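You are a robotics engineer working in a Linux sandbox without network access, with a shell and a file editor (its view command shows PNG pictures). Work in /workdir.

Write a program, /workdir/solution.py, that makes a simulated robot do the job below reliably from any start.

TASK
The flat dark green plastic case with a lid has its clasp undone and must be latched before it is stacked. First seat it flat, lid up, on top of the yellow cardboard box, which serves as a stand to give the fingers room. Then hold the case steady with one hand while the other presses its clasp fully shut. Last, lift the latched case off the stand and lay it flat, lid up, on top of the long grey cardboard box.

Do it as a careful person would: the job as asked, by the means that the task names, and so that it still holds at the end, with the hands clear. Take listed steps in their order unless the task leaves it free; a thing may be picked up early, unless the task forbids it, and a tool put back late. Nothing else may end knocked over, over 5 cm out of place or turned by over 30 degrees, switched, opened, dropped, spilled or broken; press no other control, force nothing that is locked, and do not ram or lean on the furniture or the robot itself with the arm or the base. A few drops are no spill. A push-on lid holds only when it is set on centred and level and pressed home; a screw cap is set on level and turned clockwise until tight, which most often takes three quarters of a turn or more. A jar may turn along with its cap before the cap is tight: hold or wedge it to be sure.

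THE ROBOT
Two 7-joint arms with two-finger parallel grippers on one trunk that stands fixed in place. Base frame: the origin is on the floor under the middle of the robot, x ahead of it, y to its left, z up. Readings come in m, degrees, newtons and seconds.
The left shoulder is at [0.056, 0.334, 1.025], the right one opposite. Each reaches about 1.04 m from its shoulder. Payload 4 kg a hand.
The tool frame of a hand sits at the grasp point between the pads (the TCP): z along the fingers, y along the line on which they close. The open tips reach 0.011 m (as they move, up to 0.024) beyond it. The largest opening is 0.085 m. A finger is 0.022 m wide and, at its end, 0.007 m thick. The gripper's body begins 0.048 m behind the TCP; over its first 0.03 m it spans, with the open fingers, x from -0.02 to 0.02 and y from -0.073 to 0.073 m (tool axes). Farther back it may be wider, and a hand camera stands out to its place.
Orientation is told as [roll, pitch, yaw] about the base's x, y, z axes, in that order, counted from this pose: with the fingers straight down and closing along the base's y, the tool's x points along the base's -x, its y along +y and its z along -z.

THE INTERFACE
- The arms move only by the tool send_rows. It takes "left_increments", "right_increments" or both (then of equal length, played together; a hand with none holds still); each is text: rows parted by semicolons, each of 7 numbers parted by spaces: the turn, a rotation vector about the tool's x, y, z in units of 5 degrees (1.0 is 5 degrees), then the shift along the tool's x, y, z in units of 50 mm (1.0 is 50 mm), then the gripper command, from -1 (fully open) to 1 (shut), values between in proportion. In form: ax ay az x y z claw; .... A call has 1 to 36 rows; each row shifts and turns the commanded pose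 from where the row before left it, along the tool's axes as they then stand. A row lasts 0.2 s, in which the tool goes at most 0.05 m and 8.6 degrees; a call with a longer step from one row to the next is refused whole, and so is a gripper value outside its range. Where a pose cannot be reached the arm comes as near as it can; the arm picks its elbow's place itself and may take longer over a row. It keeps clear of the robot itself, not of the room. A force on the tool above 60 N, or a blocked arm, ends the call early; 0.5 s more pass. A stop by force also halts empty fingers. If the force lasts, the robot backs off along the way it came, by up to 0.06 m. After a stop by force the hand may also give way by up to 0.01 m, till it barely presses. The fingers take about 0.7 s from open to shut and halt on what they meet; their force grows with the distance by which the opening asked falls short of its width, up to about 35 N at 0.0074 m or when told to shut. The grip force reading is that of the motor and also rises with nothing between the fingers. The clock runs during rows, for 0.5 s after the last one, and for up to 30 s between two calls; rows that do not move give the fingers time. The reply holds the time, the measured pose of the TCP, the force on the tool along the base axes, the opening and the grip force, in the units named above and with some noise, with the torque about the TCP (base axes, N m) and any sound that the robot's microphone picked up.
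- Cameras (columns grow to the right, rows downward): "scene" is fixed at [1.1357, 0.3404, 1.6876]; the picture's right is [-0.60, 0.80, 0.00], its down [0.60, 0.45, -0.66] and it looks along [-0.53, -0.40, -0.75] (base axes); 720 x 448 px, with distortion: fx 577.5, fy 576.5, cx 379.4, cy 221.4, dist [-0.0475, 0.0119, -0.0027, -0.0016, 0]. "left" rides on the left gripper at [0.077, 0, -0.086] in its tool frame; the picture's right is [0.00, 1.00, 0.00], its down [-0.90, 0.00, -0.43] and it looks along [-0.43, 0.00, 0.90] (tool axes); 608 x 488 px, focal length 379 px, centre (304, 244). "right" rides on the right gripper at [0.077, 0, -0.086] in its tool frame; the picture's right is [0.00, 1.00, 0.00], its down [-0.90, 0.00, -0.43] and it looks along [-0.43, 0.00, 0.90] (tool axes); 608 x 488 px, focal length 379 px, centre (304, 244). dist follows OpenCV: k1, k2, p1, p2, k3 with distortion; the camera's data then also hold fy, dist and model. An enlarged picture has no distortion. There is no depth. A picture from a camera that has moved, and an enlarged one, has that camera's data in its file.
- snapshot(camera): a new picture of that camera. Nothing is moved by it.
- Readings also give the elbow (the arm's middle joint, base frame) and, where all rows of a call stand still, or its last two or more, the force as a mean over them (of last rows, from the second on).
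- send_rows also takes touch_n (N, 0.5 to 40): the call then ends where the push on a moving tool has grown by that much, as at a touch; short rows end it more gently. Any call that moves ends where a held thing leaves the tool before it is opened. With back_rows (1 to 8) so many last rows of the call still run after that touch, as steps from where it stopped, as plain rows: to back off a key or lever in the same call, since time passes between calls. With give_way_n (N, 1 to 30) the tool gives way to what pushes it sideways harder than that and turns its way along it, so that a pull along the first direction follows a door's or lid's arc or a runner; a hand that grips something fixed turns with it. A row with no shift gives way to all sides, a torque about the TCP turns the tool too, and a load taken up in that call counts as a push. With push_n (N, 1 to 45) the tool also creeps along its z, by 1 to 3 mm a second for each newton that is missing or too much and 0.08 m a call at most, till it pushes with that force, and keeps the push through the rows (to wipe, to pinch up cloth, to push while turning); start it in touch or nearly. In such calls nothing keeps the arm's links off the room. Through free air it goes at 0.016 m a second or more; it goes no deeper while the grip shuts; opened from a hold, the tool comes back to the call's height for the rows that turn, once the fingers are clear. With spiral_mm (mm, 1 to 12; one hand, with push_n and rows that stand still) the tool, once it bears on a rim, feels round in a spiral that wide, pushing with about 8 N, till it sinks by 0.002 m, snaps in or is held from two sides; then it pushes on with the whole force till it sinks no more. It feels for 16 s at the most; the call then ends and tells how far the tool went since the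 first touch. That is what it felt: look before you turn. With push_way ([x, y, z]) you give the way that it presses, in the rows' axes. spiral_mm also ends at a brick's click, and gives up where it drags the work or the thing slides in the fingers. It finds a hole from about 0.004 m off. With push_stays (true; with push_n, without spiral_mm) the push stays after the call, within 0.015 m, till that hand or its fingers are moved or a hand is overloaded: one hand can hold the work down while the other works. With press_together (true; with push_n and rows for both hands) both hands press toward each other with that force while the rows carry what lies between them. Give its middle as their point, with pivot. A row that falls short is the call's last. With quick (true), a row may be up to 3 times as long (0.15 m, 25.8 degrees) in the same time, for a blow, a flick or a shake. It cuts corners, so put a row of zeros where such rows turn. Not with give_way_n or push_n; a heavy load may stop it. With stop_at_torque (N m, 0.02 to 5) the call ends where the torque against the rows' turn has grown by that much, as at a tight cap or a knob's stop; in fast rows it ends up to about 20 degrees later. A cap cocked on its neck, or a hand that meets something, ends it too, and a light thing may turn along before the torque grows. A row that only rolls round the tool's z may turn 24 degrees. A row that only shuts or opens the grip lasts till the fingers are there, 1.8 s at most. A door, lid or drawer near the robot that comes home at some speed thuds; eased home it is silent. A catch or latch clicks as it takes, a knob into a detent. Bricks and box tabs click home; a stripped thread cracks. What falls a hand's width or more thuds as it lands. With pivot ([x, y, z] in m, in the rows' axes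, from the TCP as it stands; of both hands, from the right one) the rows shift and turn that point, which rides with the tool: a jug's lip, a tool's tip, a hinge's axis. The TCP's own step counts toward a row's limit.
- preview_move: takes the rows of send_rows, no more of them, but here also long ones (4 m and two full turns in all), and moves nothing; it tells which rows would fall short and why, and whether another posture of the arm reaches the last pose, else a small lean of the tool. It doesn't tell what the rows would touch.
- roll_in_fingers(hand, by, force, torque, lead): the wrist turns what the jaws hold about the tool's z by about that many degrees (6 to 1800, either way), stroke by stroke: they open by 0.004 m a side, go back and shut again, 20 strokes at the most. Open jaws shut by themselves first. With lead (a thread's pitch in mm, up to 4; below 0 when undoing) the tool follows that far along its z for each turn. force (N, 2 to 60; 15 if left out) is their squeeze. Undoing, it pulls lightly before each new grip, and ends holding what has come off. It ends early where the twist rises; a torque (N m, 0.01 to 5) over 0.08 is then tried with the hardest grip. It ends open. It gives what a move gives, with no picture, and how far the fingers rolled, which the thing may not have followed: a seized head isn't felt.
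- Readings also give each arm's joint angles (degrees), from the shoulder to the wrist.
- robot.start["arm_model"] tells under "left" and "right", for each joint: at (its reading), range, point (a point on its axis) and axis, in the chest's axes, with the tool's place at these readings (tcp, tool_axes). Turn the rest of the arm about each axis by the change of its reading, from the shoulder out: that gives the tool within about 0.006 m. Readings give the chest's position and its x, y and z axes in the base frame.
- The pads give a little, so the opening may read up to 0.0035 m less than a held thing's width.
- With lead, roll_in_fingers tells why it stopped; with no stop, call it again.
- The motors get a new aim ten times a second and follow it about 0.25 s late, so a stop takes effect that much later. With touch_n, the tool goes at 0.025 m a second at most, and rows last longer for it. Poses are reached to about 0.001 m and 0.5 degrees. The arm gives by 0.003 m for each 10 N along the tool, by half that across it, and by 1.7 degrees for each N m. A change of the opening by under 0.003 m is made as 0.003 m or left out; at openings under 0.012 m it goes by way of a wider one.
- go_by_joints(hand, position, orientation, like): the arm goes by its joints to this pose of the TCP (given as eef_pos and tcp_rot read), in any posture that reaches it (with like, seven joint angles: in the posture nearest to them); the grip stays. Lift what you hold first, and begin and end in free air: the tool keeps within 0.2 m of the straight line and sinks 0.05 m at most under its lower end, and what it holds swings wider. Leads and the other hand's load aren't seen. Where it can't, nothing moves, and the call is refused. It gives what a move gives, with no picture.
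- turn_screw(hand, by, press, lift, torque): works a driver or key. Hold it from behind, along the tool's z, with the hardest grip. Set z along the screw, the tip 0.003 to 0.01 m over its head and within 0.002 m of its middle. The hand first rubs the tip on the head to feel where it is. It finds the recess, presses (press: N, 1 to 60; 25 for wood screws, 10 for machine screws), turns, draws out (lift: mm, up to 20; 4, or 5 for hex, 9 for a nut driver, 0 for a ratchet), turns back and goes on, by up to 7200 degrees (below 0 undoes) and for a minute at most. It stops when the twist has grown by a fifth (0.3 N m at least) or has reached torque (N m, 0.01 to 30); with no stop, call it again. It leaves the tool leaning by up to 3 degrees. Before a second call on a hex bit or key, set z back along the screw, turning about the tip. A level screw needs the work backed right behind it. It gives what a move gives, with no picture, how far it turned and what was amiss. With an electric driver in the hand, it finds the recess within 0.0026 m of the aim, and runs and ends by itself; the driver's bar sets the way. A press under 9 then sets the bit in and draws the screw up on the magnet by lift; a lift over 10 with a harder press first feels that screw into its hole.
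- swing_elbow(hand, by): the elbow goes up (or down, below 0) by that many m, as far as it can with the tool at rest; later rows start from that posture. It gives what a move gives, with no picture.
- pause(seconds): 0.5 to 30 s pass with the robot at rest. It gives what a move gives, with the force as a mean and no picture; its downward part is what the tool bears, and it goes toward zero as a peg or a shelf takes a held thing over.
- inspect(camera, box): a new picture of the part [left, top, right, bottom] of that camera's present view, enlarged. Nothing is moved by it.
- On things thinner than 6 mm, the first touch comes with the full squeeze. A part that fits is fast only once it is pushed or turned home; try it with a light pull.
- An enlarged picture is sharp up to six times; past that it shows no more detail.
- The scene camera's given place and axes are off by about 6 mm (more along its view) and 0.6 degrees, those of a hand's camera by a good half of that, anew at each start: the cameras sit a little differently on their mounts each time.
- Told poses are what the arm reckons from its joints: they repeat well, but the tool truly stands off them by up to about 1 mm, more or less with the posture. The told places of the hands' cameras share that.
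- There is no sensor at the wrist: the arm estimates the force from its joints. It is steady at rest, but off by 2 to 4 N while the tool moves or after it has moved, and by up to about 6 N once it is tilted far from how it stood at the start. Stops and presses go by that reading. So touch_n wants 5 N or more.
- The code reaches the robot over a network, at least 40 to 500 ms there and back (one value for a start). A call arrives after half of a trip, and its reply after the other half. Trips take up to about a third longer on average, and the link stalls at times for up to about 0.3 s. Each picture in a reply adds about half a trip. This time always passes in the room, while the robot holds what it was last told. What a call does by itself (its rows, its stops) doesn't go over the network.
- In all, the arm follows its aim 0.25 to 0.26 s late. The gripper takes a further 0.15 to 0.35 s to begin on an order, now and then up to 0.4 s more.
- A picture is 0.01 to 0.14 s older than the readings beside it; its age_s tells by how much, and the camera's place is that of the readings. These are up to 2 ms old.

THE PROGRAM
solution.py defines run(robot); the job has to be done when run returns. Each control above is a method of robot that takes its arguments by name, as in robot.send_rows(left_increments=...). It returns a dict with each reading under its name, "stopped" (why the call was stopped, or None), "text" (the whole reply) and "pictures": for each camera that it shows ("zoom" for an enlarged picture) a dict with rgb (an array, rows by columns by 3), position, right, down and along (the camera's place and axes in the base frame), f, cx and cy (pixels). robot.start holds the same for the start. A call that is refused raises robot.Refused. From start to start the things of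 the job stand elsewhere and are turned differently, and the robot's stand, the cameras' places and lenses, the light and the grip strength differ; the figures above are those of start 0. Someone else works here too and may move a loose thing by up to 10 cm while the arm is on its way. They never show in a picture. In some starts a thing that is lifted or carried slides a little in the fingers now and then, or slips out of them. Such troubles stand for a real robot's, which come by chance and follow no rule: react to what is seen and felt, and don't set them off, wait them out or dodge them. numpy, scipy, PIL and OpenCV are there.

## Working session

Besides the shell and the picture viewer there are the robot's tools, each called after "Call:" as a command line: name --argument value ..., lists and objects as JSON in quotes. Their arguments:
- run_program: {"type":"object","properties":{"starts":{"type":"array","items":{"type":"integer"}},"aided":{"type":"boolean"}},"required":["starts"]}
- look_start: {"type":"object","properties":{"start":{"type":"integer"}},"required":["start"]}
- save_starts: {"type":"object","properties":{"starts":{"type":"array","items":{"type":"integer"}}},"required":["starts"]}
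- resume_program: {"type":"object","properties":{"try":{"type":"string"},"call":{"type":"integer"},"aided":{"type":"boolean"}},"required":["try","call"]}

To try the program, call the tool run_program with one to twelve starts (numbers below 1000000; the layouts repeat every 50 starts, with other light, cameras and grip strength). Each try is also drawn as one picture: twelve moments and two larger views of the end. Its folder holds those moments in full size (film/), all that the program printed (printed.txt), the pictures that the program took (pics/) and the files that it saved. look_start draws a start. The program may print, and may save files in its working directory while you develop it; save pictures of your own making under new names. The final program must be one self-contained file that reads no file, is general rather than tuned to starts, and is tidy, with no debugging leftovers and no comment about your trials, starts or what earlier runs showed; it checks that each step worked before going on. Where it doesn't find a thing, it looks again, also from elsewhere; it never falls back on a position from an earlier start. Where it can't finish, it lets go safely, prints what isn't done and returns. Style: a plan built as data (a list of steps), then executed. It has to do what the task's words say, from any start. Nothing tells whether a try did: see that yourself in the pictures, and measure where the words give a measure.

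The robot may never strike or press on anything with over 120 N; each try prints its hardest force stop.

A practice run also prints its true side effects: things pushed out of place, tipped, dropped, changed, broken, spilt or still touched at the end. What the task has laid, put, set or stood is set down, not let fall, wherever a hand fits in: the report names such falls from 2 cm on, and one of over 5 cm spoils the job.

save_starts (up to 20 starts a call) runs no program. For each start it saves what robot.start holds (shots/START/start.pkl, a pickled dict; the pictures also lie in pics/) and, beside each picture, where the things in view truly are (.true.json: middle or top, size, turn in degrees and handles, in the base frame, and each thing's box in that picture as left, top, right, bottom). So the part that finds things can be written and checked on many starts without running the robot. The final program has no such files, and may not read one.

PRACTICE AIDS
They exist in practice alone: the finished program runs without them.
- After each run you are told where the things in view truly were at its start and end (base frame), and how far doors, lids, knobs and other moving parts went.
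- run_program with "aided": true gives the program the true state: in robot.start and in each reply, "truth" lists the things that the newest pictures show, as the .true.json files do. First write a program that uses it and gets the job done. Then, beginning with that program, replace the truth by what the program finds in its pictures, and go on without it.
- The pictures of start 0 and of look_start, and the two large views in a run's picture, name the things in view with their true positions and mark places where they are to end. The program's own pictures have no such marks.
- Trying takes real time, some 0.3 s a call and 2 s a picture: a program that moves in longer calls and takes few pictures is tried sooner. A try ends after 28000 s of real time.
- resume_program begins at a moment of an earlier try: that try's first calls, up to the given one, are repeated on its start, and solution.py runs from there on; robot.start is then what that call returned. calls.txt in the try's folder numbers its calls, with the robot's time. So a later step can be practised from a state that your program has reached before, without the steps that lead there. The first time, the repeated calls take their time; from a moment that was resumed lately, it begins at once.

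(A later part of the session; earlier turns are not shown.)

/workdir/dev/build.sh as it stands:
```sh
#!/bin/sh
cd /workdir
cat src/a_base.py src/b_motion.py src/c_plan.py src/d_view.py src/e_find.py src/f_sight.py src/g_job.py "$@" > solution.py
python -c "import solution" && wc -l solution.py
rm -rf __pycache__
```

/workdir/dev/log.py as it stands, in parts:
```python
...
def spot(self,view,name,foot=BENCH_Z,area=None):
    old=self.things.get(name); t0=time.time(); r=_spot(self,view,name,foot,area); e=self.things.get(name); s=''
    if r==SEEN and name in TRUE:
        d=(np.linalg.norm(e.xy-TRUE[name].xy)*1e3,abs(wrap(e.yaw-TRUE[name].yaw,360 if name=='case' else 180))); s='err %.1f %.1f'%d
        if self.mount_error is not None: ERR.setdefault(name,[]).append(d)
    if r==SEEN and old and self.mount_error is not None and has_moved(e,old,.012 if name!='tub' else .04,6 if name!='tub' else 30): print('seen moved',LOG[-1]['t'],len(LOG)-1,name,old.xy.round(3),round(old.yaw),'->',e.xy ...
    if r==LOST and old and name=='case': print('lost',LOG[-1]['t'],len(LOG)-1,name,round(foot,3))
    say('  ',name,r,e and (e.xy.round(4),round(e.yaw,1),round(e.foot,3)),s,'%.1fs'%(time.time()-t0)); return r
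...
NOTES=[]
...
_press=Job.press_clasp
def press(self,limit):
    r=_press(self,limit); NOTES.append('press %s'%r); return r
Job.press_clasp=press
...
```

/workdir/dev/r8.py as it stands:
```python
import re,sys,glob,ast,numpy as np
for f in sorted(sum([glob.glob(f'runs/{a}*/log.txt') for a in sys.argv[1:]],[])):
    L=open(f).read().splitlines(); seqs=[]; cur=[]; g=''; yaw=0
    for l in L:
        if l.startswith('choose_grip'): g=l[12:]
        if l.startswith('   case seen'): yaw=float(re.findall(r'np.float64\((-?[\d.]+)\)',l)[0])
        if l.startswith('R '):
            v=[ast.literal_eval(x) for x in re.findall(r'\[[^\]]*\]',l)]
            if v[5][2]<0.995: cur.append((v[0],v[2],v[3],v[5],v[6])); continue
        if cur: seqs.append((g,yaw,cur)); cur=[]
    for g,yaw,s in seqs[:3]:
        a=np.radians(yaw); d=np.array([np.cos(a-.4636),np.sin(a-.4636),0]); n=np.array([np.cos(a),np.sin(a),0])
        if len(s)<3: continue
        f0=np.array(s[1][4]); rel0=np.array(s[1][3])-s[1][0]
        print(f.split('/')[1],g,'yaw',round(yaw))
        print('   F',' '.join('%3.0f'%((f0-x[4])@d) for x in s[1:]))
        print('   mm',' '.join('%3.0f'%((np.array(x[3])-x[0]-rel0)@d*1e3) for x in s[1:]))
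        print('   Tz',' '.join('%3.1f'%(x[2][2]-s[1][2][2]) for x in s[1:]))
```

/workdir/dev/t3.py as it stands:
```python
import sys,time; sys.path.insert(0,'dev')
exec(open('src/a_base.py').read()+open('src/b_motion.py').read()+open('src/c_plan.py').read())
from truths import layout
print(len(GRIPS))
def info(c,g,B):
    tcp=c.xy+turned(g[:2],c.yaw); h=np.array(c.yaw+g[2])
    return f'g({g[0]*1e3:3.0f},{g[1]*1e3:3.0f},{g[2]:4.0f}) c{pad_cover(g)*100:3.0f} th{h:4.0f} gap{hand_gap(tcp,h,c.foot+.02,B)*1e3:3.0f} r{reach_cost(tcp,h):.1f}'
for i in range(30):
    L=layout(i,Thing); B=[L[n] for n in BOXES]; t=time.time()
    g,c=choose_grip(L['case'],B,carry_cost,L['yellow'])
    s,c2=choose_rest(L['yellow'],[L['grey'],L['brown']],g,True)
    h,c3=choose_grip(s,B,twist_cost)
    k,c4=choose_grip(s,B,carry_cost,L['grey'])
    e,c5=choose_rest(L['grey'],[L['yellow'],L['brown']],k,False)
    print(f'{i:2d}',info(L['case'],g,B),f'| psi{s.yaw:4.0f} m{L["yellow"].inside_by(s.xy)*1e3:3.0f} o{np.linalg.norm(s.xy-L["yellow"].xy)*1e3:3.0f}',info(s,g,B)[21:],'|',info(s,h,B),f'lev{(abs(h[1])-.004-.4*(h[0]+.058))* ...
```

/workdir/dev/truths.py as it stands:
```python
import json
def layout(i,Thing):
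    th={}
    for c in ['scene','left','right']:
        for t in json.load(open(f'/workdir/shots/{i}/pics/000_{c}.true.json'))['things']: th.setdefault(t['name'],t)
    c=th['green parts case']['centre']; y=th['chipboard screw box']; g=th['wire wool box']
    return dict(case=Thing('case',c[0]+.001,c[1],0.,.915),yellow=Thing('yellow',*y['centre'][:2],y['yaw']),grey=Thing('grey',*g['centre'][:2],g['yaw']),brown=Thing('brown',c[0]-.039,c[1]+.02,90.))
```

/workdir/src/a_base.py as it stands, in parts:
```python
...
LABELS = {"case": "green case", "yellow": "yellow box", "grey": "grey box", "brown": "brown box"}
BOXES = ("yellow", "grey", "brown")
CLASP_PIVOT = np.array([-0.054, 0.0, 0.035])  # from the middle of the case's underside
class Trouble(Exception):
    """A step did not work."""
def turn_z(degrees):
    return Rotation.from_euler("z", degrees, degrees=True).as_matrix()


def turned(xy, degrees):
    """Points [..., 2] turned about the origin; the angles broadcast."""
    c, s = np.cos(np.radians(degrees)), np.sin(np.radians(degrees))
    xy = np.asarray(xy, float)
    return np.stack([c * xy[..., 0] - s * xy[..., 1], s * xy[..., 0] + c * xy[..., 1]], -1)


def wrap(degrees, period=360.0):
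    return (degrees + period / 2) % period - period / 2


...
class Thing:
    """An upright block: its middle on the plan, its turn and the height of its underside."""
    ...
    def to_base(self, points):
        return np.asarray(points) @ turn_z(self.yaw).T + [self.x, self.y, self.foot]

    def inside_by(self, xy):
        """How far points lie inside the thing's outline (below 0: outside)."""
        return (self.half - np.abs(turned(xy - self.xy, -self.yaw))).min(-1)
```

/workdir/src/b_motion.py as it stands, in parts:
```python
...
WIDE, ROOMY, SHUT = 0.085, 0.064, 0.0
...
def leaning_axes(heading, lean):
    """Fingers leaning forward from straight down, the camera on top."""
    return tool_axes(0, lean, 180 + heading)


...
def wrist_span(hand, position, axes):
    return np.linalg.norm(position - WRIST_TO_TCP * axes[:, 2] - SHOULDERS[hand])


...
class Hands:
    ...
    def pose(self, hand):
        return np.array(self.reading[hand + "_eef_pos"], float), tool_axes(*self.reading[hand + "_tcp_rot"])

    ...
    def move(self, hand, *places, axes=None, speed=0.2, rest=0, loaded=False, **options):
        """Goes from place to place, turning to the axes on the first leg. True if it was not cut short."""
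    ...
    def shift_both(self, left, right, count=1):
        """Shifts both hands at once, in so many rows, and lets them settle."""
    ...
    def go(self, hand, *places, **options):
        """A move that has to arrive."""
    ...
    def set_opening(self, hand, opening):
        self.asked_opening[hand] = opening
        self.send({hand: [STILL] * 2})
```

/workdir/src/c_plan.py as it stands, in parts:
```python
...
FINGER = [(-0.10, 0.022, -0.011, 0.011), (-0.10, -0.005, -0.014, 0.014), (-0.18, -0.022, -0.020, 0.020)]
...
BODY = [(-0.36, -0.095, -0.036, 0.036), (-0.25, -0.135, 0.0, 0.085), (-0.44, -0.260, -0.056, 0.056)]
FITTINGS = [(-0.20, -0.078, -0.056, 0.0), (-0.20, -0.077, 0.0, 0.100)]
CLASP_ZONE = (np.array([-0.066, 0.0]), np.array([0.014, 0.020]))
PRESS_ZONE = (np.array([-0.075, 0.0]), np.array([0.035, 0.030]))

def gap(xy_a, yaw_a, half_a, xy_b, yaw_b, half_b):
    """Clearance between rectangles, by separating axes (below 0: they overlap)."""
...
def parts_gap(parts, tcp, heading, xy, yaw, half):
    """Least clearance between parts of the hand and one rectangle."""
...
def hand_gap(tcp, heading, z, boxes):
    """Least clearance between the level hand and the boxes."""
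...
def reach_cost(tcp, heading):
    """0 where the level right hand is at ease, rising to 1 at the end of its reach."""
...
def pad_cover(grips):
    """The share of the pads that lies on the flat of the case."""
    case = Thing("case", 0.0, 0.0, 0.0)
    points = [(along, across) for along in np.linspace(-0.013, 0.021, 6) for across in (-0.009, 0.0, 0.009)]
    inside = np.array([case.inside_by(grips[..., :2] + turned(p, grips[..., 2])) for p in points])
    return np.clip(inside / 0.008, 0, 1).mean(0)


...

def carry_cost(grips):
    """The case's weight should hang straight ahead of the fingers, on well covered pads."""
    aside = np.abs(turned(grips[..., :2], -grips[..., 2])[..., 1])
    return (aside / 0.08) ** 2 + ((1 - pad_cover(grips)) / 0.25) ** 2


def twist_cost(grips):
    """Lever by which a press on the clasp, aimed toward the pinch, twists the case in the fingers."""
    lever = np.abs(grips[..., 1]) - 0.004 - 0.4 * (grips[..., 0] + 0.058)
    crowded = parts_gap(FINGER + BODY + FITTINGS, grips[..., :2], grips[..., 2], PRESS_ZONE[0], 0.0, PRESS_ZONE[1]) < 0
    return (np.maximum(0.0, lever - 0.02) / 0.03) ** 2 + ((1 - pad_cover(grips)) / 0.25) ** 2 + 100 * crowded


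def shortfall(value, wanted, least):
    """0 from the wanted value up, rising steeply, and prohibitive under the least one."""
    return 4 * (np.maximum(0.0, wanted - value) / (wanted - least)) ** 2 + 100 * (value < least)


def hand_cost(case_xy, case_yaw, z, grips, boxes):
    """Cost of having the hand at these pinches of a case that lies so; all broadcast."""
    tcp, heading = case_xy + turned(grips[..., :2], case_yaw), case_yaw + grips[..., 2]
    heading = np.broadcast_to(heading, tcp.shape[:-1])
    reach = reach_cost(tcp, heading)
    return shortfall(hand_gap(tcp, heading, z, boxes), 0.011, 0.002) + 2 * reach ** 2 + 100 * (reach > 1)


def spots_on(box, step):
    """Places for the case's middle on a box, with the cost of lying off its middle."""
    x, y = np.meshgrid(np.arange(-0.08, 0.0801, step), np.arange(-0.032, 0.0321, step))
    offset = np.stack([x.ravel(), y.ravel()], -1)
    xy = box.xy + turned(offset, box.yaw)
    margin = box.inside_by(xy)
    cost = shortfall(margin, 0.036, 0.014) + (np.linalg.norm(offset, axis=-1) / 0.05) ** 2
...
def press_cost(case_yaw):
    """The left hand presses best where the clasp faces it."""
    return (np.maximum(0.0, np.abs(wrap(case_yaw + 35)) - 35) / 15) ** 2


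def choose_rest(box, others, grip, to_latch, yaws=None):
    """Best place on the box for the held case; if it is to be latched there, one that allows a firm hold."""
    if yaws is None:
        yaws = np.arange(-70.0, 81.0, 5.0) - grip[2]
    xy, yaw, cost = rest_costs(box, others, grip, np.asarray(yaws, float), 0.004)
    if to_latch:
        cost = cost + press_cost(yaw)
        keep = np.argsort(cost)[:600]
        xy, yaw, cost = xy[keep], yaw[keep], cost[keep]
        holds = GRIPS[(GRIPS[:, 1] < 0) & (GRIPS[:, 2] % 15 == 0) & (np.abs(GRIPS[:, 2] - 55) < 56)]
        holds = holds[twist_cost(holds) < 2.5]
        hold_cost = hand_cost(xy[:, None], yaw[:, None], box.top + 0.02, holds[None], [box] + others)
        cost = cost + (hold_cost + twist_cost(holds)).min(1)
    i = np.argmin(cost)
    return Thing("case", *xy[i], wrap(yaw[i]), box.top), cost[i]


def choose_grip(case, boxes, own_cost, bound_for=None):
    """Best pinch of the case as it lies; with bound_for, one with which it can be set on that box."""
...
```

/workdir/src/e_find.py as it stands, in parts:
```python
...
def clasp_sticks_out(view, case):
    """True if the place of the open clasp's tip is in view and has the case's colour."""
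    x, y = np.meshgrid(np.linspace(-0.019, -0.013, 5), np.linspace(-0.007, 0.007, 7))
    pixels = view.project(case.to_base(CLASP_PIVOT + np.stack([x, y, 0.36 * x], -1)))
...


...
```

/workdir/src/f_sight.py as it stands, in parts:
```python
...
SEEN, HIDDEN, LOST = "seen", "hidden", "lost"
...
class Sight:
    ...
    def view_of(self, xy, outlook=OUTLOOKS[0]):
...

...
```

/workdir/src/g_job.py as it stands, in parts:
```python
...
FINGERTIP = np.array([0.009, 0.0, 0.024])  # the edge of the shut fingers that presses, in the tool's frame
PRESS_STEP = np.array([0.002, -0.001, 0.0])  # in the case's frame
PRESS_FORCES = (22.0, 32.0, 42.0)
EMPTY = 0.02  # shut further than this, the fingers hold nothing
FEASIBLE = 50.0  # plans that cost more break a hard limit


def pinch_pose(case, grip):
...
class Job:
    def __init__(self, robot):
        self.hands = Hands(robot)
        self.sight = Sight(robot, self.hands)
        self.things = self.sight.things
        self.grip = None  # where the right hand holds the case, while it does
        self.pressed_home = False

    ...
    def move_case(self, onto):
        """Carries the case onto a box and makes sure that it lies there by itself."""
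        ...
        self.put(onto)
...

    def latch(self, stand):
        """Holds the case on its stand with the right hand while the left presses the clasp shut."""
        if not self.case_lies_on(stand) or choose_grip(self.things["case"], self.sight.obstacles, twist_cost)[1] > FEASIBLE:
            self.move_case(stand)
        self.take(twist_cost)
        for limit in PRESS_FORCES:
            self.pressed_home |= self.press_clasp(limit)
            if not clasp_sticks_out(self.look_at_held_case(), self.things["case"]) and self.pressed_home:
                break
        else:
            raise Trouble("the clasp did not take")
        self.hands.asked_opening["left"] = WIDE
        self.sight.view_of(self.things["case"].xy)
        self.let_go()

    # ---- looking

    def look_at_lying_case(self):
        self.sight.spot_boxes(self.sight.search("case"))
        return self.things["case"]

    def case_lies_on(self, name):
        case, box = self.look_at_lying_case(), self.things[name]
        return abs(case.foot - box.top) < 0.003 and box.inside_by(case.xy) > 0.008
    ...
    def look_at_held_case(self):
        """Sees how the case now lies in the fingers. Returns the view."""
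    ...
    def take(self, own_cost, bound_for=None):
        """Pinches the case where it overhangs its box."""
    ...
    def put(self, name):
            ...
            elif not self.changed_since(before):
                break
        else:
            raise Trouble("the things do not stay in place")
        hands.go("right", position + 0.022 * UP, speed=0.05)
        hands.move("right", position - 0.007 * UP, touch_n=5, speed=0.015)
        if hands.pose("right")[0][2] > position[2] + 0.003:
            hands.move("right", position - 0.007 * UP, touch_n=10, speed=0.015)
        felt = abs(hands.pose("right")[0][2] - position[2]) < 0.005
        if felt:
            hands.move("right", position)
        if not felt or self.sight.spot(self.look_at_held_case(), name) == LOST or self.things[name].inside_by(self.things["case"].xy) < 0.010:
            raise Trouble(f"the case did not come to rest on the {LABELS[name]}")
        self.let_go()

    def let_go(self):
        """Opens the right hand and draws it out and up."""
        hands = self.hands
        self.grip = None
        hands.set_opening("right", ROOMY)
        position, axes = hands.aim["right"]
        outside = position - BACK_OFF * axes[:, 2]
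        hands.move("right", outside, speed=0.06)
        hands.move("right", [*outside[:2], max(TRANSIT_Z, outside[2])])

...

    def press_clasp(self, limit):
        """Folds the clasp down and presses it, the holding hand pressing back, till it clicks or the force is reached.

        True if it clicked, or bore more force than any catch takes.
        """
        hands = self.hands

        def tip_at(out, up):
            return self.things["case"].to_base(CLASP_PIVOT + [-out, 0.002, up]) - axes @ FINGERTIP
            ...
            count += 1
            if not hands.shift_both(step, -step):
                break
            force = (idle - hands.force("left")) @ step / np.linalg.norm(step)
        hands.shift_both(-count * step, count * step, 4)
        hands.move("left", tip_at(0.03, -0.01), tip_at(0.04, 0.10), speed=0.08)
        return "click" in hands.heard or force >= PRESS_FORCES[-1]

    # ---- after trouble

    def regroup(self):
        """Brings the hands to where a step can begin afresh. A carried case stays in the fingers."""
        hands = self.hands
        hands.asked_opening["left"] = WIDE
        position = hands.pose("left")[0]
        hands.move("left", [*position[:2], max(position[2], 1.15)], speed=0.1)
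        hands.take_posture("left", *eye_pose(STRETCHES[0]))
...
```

```bash
cd /workdir && cp -r src dev/src_v1 && python - <<'E'
import re
p='src/c_plan.py'; s=open(p).read()
s=s.replace("(np.maximum(0.0, lever - 0.02) / 0.03) ** 2","(np.maximum(0.0, lever - 0.022) / 0.012) ** 2")
s=s.replace("holds = holds[twist_cost(holds) < 2.5]","holds = holds[twist_cost(holds) < 8]")
s=s.replace("""    return (np.maximum(0.0, np.abs(wrap(case_yaw + 35)) - 35) / 15) ** 2""",
"""    return (np.maximum(0.0, wrap(case_yaw)) / 15) ** 2 + shortfall(wrap(case_yaw), PRESS_HEADING, PRESS_HEADING - 35) / 2""")
s=s.replace("PRESS_ZONE = (","PRESS_HEADING = -70.0  # the left hand cannot press while turned further to the right\nPRESS_ZONE = (",1)
open(p,'w').write(s)
E
python dev/t3.py
```

```text
3782
 0 g(-32,-72,  15) c 86 th  15 gap 11 r0.0 | psi -40 m 33 o 30 th -25 gap 12 r0.0 | g( 36,-63,  90) c 98 th  50 gap 11 r0.0 lev 21 | g( 36,-66,  98) c 94 th  58 gap 11 r0.1 | m 38 o  4 th -35 gap 12 r0.0 8s
 1 g(-32,-72,  15) c 86 th  15 gap 11 r0.0 | psi -45 m 37 o 33 th -30 gap 11 r0.0 | g( 36,-63,  82) c 95 th  38 gap 10 r0.0 lev 21 | g(-36,-66,  82) c 94 th  38 gap 11 r0.0 | m 38 o  4 th  20 gap 12 r0.0 10s
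 2 g(-32,-72,  15) c 86 th  15 gap 11 r0.0 | psi -50 m 38 o 32 th -35 gap 13 r0.0 | g( 36,-66,  98) c 94 th  48 gap 11 r0.0 lev 24 | g( 32,-66, 105) c 96 th  55 gap 10 r0.0 | m 39 o  6 th -35 gap 11 r0.1 9s
 3 g(-32,-72,  15) c 86 th  15 gap 11 r0.0 | psi -45 m 33 o 14 th -30 gap 10 r0.0 | g( 32,-63,  90) c100 th  45 gap 12 r0.0 lev 23 | g( 32,-63,  82) c100 th  38 gap 12 r0.1 | m 35 o  8 th  55 gap 10 r0.0 9s
 4 g(-32,-72,   8) c 84 th   8 gap 10 r0.0 | psi -32 m 33 o 30 th -25 gap 13 r0.0 | g( 36,-63,  82) c 95 th  50 gap 12 r0.0 lev 21 | g( 36,-66,  98) c 94 th  65 gap 10 r0.4 | m 35 o  9 th -40 gap 12 r0.2 9s
 5 g(-32,-78,  52) c 70 th  52 gap  9 r0.0 | psi -82 m 30 o 40 th -30 gap 25 r0.0 | g( 32,-66,  75) c 95 th  -8 gap 10 r0.0 lev 26 | g(-36,-66,  52) c 90 th -30 gap 14 r0.0 | m 34 o  8 th  60 gap 11 r0.2 8s
 6 g(-32,-72,  15) c 86 th  15 gap 11 r0.0 | psi -45 m 34 o 36 th -30 gap 11 r0.0 | g( 36,-60,  90) c 98 th  45 gap 11 r0.1 lev 18 | g( 16,-69,  98) c 90 th  52 gap 12 r0.0 | m 34 o  8 th  30 gap 14 r0.0 8s
 7 g(-32,-72,   0) c 83 th   0 gap  7 r0.0 | psi -35 m 33 o 17 th -35 gap 13 r0.0 | g( 32,-66,  75) c 95 th  40 gap 11 r0.0 lev 26 | g( -8,-69,  90) c 90 th  55 gap 12 r0.0 | m 35 o  8 th  45 gap 12 r0.0 3s
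 8 g(-32,-72,  15) c 86 th  15 gap 11 r0.0 | psi -50 m 37 o 25 th -35 gap 10 r0.0 | g( 32,-66, 105) c 96 th  55 gap 13 r0.0 lev 26 | g( 28,-66, 105) c 96 th  55 gap 12 r0.0 | m 34 o  8 th -30 gap 10 r0.0 9s
 9 g(-32,-72,  15) c 86 th  15 gap 11 r0.0 | psi -35 m 37 o 33 th -20 gap 12 r0.0 | g( 32,-66,  75) c 95 th  40 gap 11 r0.0 lev 26 | g(-36,-66,  90) c 94 th  55 gap 12 r0.0 | m 38 o  4 th  35 gap 10 r0.0 7s
10 g(-32,-72,  15) c 86 th  15 gap 11 r0.0 | psi -30 m 33 o 27 th -15 gap 11 r0.0 | g( 36,-66,  75) c 88 th  45 gap 11 r0.0 lev 24 | g( 36,-66,  75) c 88 th  45 gap 11 r0.0 | m 39 o  4 th  50 gap 10 r0.0 7s
11 g(-32,-78,  52) c 70 th  52 gap  9 r0.0 | psi -88 m 33 o 12 th -35 gap 21 r0.0 | g( 36,-66, 135) c 90 th  48 gap  9 r0.1 lev 24 | g(-28,-69,  68) c 91 th -20 gap 12 r0.0 | m 39 o  4 th  30 gap 14 r0.0 9s
12 g(-32,-72,  15) c 86 th  15 gap 11 r0.0 | psi -35 m 34 o 36 th -20 gap 11 r0.0 | g( 36,-63,  90) c 98 th  55 gap 11 r0.0 lev 21 | g( 36,-63,  90) c 98 th  55 gap 11 r0.0 | m 35 o  8 th -45 gap 12 r0.4 7s
13 g(-32,-72,  15) c 86 th  15 gap 11 r0.0 | psi -40 m 34 o 37 th -25 gap 15 r0.0 | g( 36,-63,  90) c 98 th  50 gap 11 r0.0 lev 21 | g(-32,-66,  90) c 96 th  50 gap 11 r0.0 | m 34 o  8 th -30 gap 12 r0.0 9s
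14 g(-32,-72,   8) c 84 th   8 gap 10 r0.0 | psi -48 m 33 o 30 th -40 gap 11 r0.2 | g( 36,-60,  90) c 98 th  42 gap 12 r0.2 lev 18 | g( 24,-66,  98) c 96 th  50 gap 12 r0.0 | m 34 o  8 th  40 gap 12 r0.0 4s
15 g(-32,-72,  22) c 86 th  22 gap  8 r0.0 | psi -62 m 29 o 39 th -40 gap 26 r0.2 | g( 32,-66,  75) c 95 th  12 gap  8 r0.2 lev 26 | g(-32,-66,  68) c 96 th   5 gap 22 r0.0 | m 34 o  8 th  55 gap 11 r0.0 6s
16 g(-32,-72,  15) c 86 th  15 gap 11 r0.0 | psi -50 m 29 o 43 th -35 gap 13 r0.0 | g( 20,-66, 105) c 96 th  55 gap 10 r0.2 lev 31 | g(-36,-63,  30) c 92 th -20 gap 12 r0.0 | m 34 o  8 th  35 gap 12 r0.0 8s
17 g(-32,-78,  52) c 70 th  52 gap  9 r0.0 | psi -72 m 33 o 12 th -20 gap 21 r0.0 | g( 36,-66,  90) c 94 th  18 gap 11 r0.0 lev 24 | g(-28,-69,  68) c 91 th  -5 gap 12 r0.0 | m 34 o  8 th  40 gap 10 r0.0 9s
18 g(-32,-72,  15) c 86 th  15 gap 11 r0.0 | psi -50 m 38 o 32 th -35 gap 12 r0.0 | g( 36,-66,  98) c 94 th  48 gap 12 r0.0 lev 24 | g( 28,-66, 105) c 96 th  55 gap 11 r0.0 | m 35 o  8 th -35 gap 11 r0.0 9s
19 g(-32,-72,  15) c 86 th  15 gap 11 r0.0 | psi -35 m 37 o 33 th -20 gap 14 r0.0 | g( 32,-66,  75) c 95 th  40 gap 10 r0.0 lev 26 | g(-36,-66,  82) c 94 th  48 gap 12 r0.0 | m 38 o  4 th  30 gap 11 r0.0 6s
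20 g(-32,-72,  15) c 86 th  15 gap 11 r0.0 | psi -50 m 25 o 20 th -35 gap 26 r0.0 | g(-36,-45,  15) c 92 th -35 gap  8 r0.0 lev 32 | g(-36,-66,  45) c 90 th  -5 gap 26 r0.0 | m 34 o  8 th  55 gap 11 r0.0 6s
21 g(-32,-72,  15) c 86 th  15 gap 11 r0.0 | psi -45 m 33 o 12 th -30 gap 14 r0.0 | g( 32,-63,  90) c100 th  45 gap 11 r0.0 lev 23 | g( 16,-66, 105) c 96 th  60 gap 12 r0.2 | m 35 o  8 th   0 gap 11 r0.0 6s
22 g(-32,-72,  15) c 86 th  15 gap 11 r0.0 | psi -35 m 33 o 34 th -20 gap 10 r0.0 | g( 32,-63,  90) c100 th  55 gap 13 r0.0 lev 23 | g( 20,-66,  90) c 96 th  55 gap 10 r0.0 | m 34 o  8 th  25 gap 10 r0.0 7s
23 g(-32,-75,  30) c 77 th  30 gap  9 r0.0 | psi -65 m 30 o 40 th -35 gap 27 r0.0 | g( 36,-69, 105) c 88 th  40 gap 10 r0.3 lev 27 | g(-36,-66,  52) c 90 th -12 gap 16 r0.0 | m 34 o  8 th  55 gap 10 r0.0 9s
24 g(-32,-78,  52) c 70 th  52 gap  9 r0.0 | psi -82 m 29 o 29 th -30 gap 12 r0.0 | g( 36,-66,  75) c 88 th  -8 gap 10 r0.3 lev 24 | g(-36,-72,  75) c 81 th  -8 gap 10 r0.0 | m 35 o  8 th -40 gap 10 r0.2 9s
25 g(-32,-72,  15) c 86 th  15 gap 11 r0.0 | psi -45 m 37 o 33 th -30 gap 11 r0.0 | g( 36,-66,  90) c 94 th  45 gap 11 r0.0 lev 24 | g( 36,-66,  98) c 94 th  52 gap 10 r0.0 | m 38 o  4 th  20 gap 11 r0.0 8s
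26 g(-32,-72,  15) c 86 th  15 gap 11 r0.0 | psi -50 m 33 o 38 th -35 gap 17 r0.0 | g( 32,-66, 105) c 96 th  55 gap  9 r0.0 lev 26 | g( 32,-66, 105) c 96 th  55 gap  9 r0.0 | m 39 o  4 th  40 gap 12 r0.0 7s
27 g(-32,-72,  15) c 86 th  15 gap 11 r0.0 | psi -50 m 33 o 30 th -35 gap 12 r0.0 | g( 36,-63,  90) c 98 th  40 gap 11 r0.0 lev 21 | g( 36,-63,  90) c 98 th  40 gap 11 r0.0 | m 34 o  8 th  30 gap 11 r0.0 10s
28 g(-32,-72,  15) c 86 th  15 gap 11 r0.0 | psi -55 m 33 o 12 th -40 gap 22 r0.2 | g( 36,-66,  90) c 94 th  35 gap 12 r0.0 lev 24 | g( 16,-66,  98) c 96 th  42 gap 11 r0.0 | m 35 o  8 th  45 gap 11 r0.0 9s
29 g(-32,-72,  15) c 86 th  15 gap 11 r0.0 | psi -60 m 33 o 38 th -45 gap 20 r0.4 | g( 36,-66, 105) c 92 th  45 gap  9 r0.1 lev 24 | g(-36,-66,  60) c 91 th   0 gap 19 r0.0 | m 38 o  4 th -30 gap 12 r0.0 8s
```

```bash
cd /workdir && python - <<'E'
p='src/c_plan.py'; s=open(p).read()
old=s[s.index("def carry_cost"):s.index("def hand_cost")]
new='''def shortfall(value, wanted, least):
    """0 from the wanted value up, rising steeply, and prohibitive under the least one."""
    return 4 * (np.maximum(0.0, wanted - value) / (wanted - least)) ** 2 + 100 * (value < least)


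def carry_cost(grips):
    """The case's weight should hang straight ahead of the fingers, on well covered pads."""
    aside, cover = np.abs(turned(grips[..., :2], -grips[..., 2])[..., 1]), pad_cover(grips)
    return (aside / 0.08) ** 2 + ((1 - cover) / 0.25) ** 2 + 2 * shortfall(cover, 0.83, 0.66)


def twist_cost(grips):
    """Lever by which a press on the clasp, aimed toward the pinch, twists the case in the fingers."""
    lever = np.abs(grips[..., 1]) - 0.004 - 0.4 * (grips[..., 0] + 0.058)
    crowded = parts_gap(FINGER + BODY + FITTINGS, grips[..., :2], grips[..., 2], PRESS_ZONE[0], 0.0, PRESS_ZONE[1]) < 0
    return (np.maximum(0.0, lever - 0.022) / 0.012) ** 2 + ((1 - pad_cover(grips)) / 0.25) ** 2 + 100 * crowded


'''
s=s.replace(old,new)
open(p,'w').write(s)
E
cat > dev/t3.py <<'E'
import sys,time; sys.path.insert(0,'dev')
exec(open('src/a_base.py').read()+open('src/b_motion.py').read()+open('src/c_plan.py').read())
from truths import layout
def info(c,g,B):
    tcp=c.xy+turned(g[:2],c.yaw); h=np.array(c.yaw+g[2])
    return f'g({g[0]*1e3:3.0f},{g[1]*1e3:3.0f},{g[2]:4.0f}) c{pad_cover(g)*100:3.0f} th{h:4.0f} gap{hand_gap(tcp,h,c.foot+.02,B)*1e3:3.0f} r{reach_cost(tcp,h):.1f}'
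def synth(i):
    r=np.random.default_rng(i)
    while True:
        o=r.uniform(-.05,.05,2); c=np.array([.72,.215])+o
        y=Thing('yellow',*(o+[r.uniform(.635,.76),r.uniform(-.145,.035)]),r.uniform(-90,90))
        g=Thing('grey',*(o+[r.uniform(.63,.785),r.uniform(-.5,-.21)]),r.uniform(-90,90))
        case=Thing('case',c[0]+.001,c[1],0.,.915)
        if gap(y.xy,y.yaw,y.half,g.xy,g.yaw,g.half)>.025 and gap(y.xy,y.yaw,y.half,case.xy,0,case.half)>.038:
            return dict(case=case,yellow=y,grey=g,brown=Thing('brown',c[0]-.039,c[1]+.02,90.))
a,b=int(sys.argv[1]),int(sys.argv[2]); only=len(sys.argv)>3
for i in range(a,b):
    L=layout(i,Thing) if i<30 else synth(i); B=[L[n] for n in BOXES]; t=time.time(); s=L['case']; out=f'{i:3d} '; worst=0
    for n in range(2):
        g,c=choose_grip(s,B,carry_cost,L['yellow']); out+=info(s,g,B)
        s,c2=choose_rest(L['yellow'],[L['grey'],L['brown']],g,True)
        h,c3=choose_grip(s,B,twist_cost); worst=max(worst,c,c2-c3)
        out+=f' | psi{s.yaw:4.0f} m{L["yellow"].inside_by(s.xy)*1e3:3.0f} '+info(s,g,B)[21:]+' | '+info(s,h,B)+f' lev{(abs(h[1])-.004-.4*(h[0]+.058))*1e3:3.0f} c{c3:.1f}'
        if c3<2.5 or n: break
        out+='\n  R '
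    k,c4=choose_grip(s,B,carry_cost,L['grey'])
    e,c5=choose_rest(L['grey'],[L['yellow'],L['brown']],k,False); worst=max(worst,c4,c5)
    if not only or n or worst>2.5: print(out,'|',info(s,k,B),f'| m{L["grey"].inside_by(e.xy)*1e3:3.0f}',info(e,k,B)[21:],f'w{worst:.1f}',flush=True)
E
(OMP_NUM_THREADS=1 python dev/t3.py 0 30 x > /tmp/a.txt &  OMP_NUM_THREADS=1 python dev/t3.py 100 135 x > /tmp/b.txt; wait); cat /tmp/a.txt /tmp/b.txt
```

```text
(no output)
```

```bash
cd /workdir; cat /tmp/a.txt /tmp/b.txt; ps aux | grep t3.py | head; sed -n '/^def shortfall/,/^def hand_cost/p' src/c_plan.py; cat dev/t3.py | head -5
```

```text
agent     6181  0.0  0.0   4320  2664 ?        S    00:32   0:00 grep t3.py
def shortfall(value, wanted, least):
    """0 from the wanted value up, rising steeply, and prohibitive under the least one."""
    return 4 * (np.maximum(0.0, wanted - value) / (wanted - least)) ** 2 + 100 * (value < least)


def carry_cost(grips):
    """The case's weight should hang straight ahead of the fingers, on well covered pads."""
    aside, cover = np.abs(turned(grips[..., :2], -grips[..., 2])[..., 1]), pad_cover(grips)
    return (aside / 0.08) ** 2 + ((1 - cover) / 0.25) ** 2 + 2 * shortfall(cover, 0.83, 0.66)


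def twist_cost(grips):
    """Lever by which a press on the clasp, aimed toward the pinch, twists the case in the fingers."""
    lever = np.abs(grips[..., 1]) - 0.004 - 0.4 * (grips[..., 0] + 0.058)
    crowded = parts_gap(FINGER + BODY + FITTINGS, grips[..., :2], grips[..., 2], PRESS_ZONE[0], 0.0, PRESS_ZONE[1]) < 0
    return (np.maximum(0.0, lever - 0.022) / 0.012) ** 2 + ((1 - pad_cover(grips)) / 0.25) ** 2 + 100 * crowded


def hand_cost(case_xy, case_yaw, z, grips, boxes):
import sys,time; sys.path.insert(0,'dev')
exec(open('src/a_base.py').read()+open('src/b_motion.py').read()+open('src/c_plan.py').read())
from truths import layout
def info(c,g,B):
    tcp=c.xy+turned(g[:2],c.yaw); h=np.array(c.yaw+g[2])
```

```bash
cd /workdir && wc -l dev/t3.py && tail -16 dev/t3.py && ls -la /tmp/a.txt /tmp/b.txt && time OMP_NUM_THREADS=1 python dev/t3.py 5 6
```

```text
28 dev/t3.py
        case=Thing('case',c[0]+.001,c[1],0.,.915)
        if gap(y.xy,y.yaw,y.half,g.xy,g.yaw,g.half)>.025 and gap(y.xy,y.yaw,y.half,case.xy,0,case.half)>.038:
            return dict(case=case,yellow=y,grey=g,brown=Thing('brown',c[0]-.039,c[1]+.02,90.))
a,b=int(sys.argv[1]),int(sys.argv[2]); only=len(sys.argv)>3
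for i in range(a,b):
    L=layout(i,Thing) if i<30 else synth(i); B=[L[n] for n in BOXES]; t=time.time(); s=L['case']; out=f'{i:3d} '; worst=0
    for n in range(2):
        g,c=choose_grip(s,B,carry_cost,L['yellow']); out+=info(s,g,B)
        s,c2=choose_rest(L['yellow'],[L['grey'],L['brown']],g,True)
        h,c3=choose_grip(s,B,twist_cost); worst=max(worst,c,c2-c3)
        out+=f' | psi{s.yaw:4.0f} m{L["yellow"].inside_by(s.xy)*1e3:3.0f} '+info(s,g,B)[21:]+' | '+info(s,h,B)+f' lev{(abs(h[1])-.004-.4*(h[0]+.058))*1e3:3.0f} c{c3:.1f}'
        if c3<2.5 or n: break
        out+='\n  R '
    k,c4=choose_grip(s,B,carry_cost,L['grey'])
    e,c5=choose_rest(L['grey'],[L['yellow'],L['brown']],k,False); worst=max(worst,c4,c5)
    if not only or n or worst>2.5: print(out,'|',info(s,k,B),f'| m{L["grey"].inside_by(e.xy)*1e3:3.0f}',info(e,k,B)[21:],f'w{worst:.1f}',flush=True)
-rw-r--r-- 1 agent agent 0 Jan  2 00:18 /tmp/a.txt
-rw-r--r-- 1 agent agent 0 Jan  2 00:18 /tmp/b.txt
  5 g(-28,-75,  45) c 79 th  45 gap  7 r0.0 | psi -85 m 30 th -40 gap 22 r0.2 | g( 32,-66,  75) c 95 th -10 gap 11 r0.0 lev 26 c0.1 | g(-36,-66,  52) c 90 th -32 gap 12 r0.0 | m 34 th  60 gap 11 r0.2 w2.3
real	0m8.395s
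user	0m7.207s
sys	0m1.079s
```

```bash
cd /workdir && (for i in 11 15 17; do OMP_NUM_THREADS=1 python dev/t3.py $i $((i+1)); done > /tmp/a.txt & for i in 20 23 24; do OMP_NUM_THREADS=1 python dev/t3.py $i $((i+1)); done > /tmp/b.txt; wait); cat /tmp/a.txt /tmp/b.txt
```

```text
 11 g(-28,-75,  45) c 79 th  45 gap  7 r0.0 | psi -85 m 33 th -40 gap 20 r0.2 | g( 36,-69, 135) c 86 th  50 gap 11 r0.0 lev 27 c0.5 | g(-32,-66,  68) c 96 th -18 gap 10 r0.0 | m 39 th  35 gap 12 r0.0 w2.3
 15 g(-32,-72,  22) c 86 th  22 gap  8 r0.0 | psi -62 m 29 th -40 gap 26 r0.2 | g( 32,-66,  75) c 95 th  12 gap  8 r0.2 lev 26 c0.6 | g(-32,-66,  68) c 96 th   5 gap 22 r0.0 | m 34 th  55 gap 11 r0.0 w1.1
 17 g(-28,-75,  45) c 79 th  45 gap  7 r0.0 | psi -75 m 33 th -30 gap 18 r0.1 | g( 36,-66,  90) c 94 th  15 gap 12 r0.0 lev 24 c0.1 | g(-28,-69,  68) c 91 th  -8 gap 10 r0.0 | m 34 th  40 gap 10 r0.0 w2.3
 20 g(-32,-72,  15) c 86 th  15 gap 11 r0.0 | psi -50 m 25 th -35 gap 26 r0.0 | g(-36,-45,  15) c 92 th -35 gap  8 r0.0 lev 32 c1.2 | g(-36,-66,  45) c 90 th  -5 gap 26 r0.0 | m 34 th  55 gap 11 r0.0 w1.2
 23 g(-32,-72,  22) c 86 th  22 gap  8 r0.0 | psi -62 m 30 th -40 gap 25 r0.2 | g( 36,-69, 105) c 88 th  42 gap  9 r0.0 lev 27 c0.6 | g(-36,-66,  52) c 90 th -10 gap 17 r0.1 | m 34 th  55 gap 10 r0.0 w1.2
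 24 g(-32,-72,  15) c 86 th  15 gap 11 r0.0 | psi -50 m 26 th -35 gap 23 r0.0 | g(-36,-48,  15) c 92 th -35 gap  9 r0.0 lev 35 c1.6 | g(-36,-63,  30) c 92 th -20 gap 20 r0.0 | m 35 th  50 gap 12 r0.0 w1.6
```

```bash
cd /workdir && python dev/r8.py 019 021 | head -90
```

```text
021_start103 g[ 36 -66  90] c0.1 yaw -42
   F   0   2   5   6   7  -2
   mm   0   1   3   4   6  -0
   Tz 0.0 0.0 -0.0 -0.1 0.1 0.2
021_start104 g[ 36 -63  82] c0.0 yaw -32
   F   0   3   5   8  10  11   0
   mm   0   1   3   5   6   9   2
   Tz 0.0 -0.0 -0.1 -0.2 -0.2 -0.1 -0.1
021_start105 g[-32 -63  15] c0.9 yaw -50
   F   0   2   5   6   8   9  -2
   mm   0   1   3   3   4   7   1
   Tz 0.0 -0.1 0.0 0.0 0.2 0.1 0.3
021_start106 g[ 28 -63  90] c0.0 yaw -42
   F   0   3   5   6   7   9  11  -3
   mm   0   1   2   4   6   7  10   3
   Tz 0.0 -0.1 -0.1 -0.2 -0.3 -0.3 -0.2 0.3
021_start107 g[ 24 -66  75] c0.1 yaw -37
   F   0   2   1   2   5   8   9  12  -1
   mm   0   1   3   5   5   6   7   8   2
   Tz 0.0 0.0 -0.1 -0.2 -0.2 -0.3 -0.3 -0.4 -0.1
021_start108 g[ 32 -66 105] c0.1 yaw -52
   F   0   1   4   5  -2
   mm   0   1   3   5   1
   Tz 0.0 0.1 -0.1 -0.1 -0.0
021_start109 g[ 32 -66  75] c0.1 yaw -35
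   F   0   1   3   6   8  11  -2
   mm   0   2   3   4   5   6   2
   Tz 0.0 -0.1 -0.2 -0.1 -0.4 -0.6 -0.1
021_start112 g[ 36 -63  90] c0.0 yaw -36
   F   0   2   5   8  11  14  17  -1
   mm   0   1   2   3   3   5   6   3
   Tz 0.0 0.2 0.2 0.1 0.1 0.1 -0.0 0.3
```

```bash
cd /workdir && python - <<'E'
p='src/g_job.py'; s=open(p).read()
def rep(a,b):
    global s
    assert s.count(a)==1,(a,s.count(a)); s=s.replace(a,b)
rep("PRESS_FORCES = (22.0, 32.0, 42.0)\n","""FIRST_PRESS, HARD_PRESS = 26.0, 42.0  # N
ARMS_GIVE = 0.0003  # m for each N of a press
TWIST_TRAVEL = 0.012  # if the hands close in by more than this, the case is twisting in the fingers
""")
rep("FEASIBLE = 50.0  # plans that cost more break a hard limit\n","FEASIBLE = 50.0  # plans that cost more break a hard limit\nFIRM = 2.5  # holds that cost more may twist under the press\n")
rep("self.pressed_home = False","self.presses = 0")
old=s[s.index("    def latch(self"):s.index("    # ---- looking")]
rep(old,'''    def latch(self, stand):
        """Holds the case on its stand with the right hand while the left presses the clasp shut.

        The case is first seated anew if a press has failed or if it offers no firm hold as it lies.
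        """
        if (self.presses or self.grip is not None or not self.case_lies_on(stand)
                or choose_grip(self.things["case"], self.sight.obstacles, twist_cost)[1] > FIRM):
            self.move_case(stand)
        self.take(twist_cost)
        if not self.clasp_is_shut():
            self.press_clasp()
        shut = self.clasp_is_shut()
        self.hands.asked_opening["left"] = WIDE
        self.sight.view_of(self.things["case"].xy)
        self.let_go_on(stand)
        if not shut:
            raise Trouble("the clasp did not take")

''')
old=s[s.index("        felt = abs("):s.index("    def let_go(self):")]
rep(old,'''        if abs(hands.pose("right")[0][2] - position[2]) > 0.005:
            raise Trouble(f"the case was not felt to rest on the {LABELS[name]}")
        hands.move("right", position)
        self.let_go_on(name)

    def let_go_on(self, name):
        """Lets go once the case's middle is seen to lie well over the box."""
        lost = self.sight.spot(self.look_at_held_case(), name) == LOST
        if lost or self.things[name].inside_by(self.things["case"].xy) < 0.010:
            raise Trouble(f"the case is not well over the {LABELS[name]}")
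        self.let_go()

''')
old=s[s.index("    def press_clasp(self"):s.index("    # ---- after trouble")]
rep(old,'''    def clasp_is_shut(self):
        """True if the clasp has clicked under a press and no longer sticks out."""
        clicked = self.presses > 0 and "click" in self.hands.heard
        return clicked and not clasp_sticks_out(self.look_at_held_case(), self.things["case"])

    def press_clasp(self):
        """Folds the clasp down with the shut left fingers, presses it in and draws back."""
        hands = self.hands

        def tip_at(out, up):
            return self.things["case"].to_base(CLASP_PIVOT + [-out, 0.002, up]) - axes @ FINGERTIP

        for lean in (32, 38, 44, 50):
            axes = leaning_axes(max(self.things["case"].yaw, PRESS_HEADING), lean)
            if wrist_span("left", tip_at(0.013, 0.07), axes) < 0.70:
                break
        hands.go("left", tip_at(0.04, 0.10), axes=axes)
        self.look_at_held_case()
        hands.set_opening("left", SHUT)
        hands.go("left", tip_at(0.013, 0.014), speed=0.08)
        hands.heard = ""
        self.presses += 1
        fold = [tip_at(0.013, -0.008), tip_at(0.012, -0.013), tip_at(0.010, -0.017)]
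        hands.move("left", *fold, speed=0.02, loaded=True, rest=2)
        self.squeeze_till_click(FIRST_PRESS if self.presses == 1 else HARD_PRESS)
        hands.move("left", tip_at(0.03, -0.01), tip_at(0.04, 0.10), speed=0.08)

    def squeeze_till_click(self, limit):
        """Steps the hands toward each other, so that the case stays in place, and back again.

        It ends at the click, at the limit of the force, or where the case begins to twist.
        """
        hands = self.hands
        step = turn_z(self.things["case"].yaw) @ PRESS_STEP
        way = step / np.linalg.norm(step)

        def strain():
            return np.array([-hands.force("left") @ way, (hands.pose("left")[0] - hands.pose("right")[0]) @ way])

        idle, count = strain(), 0
        while "click" not in hands.heard and count < 8 + limit / 2:
            count += 1
            whole = hands.shift_both(step, -step)
            force, travel = strain() - idle
            if not whole or force > limit or travel - ARMS_GIVE * force > TWIST_TRAVEL:
                break
        hands.shift_both(-count * step, count * step, 4)

''')
open(p,'w').write(s)

p='dev/log.py'; s=open(p).read()
rep("""def press(self,limit):
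    r=_press(self,limit); NOTES.append('press %s'%r); return r""","""def press(self):
    _press(self); NOTES.append('press yaw %.0f %s'%(self.things['case'].yaw,'click' in self.hands.heard))""")
open(p,'w').write(s)
E
dev/build.sh dev/log.py
```

```text
1237 solution.py
```

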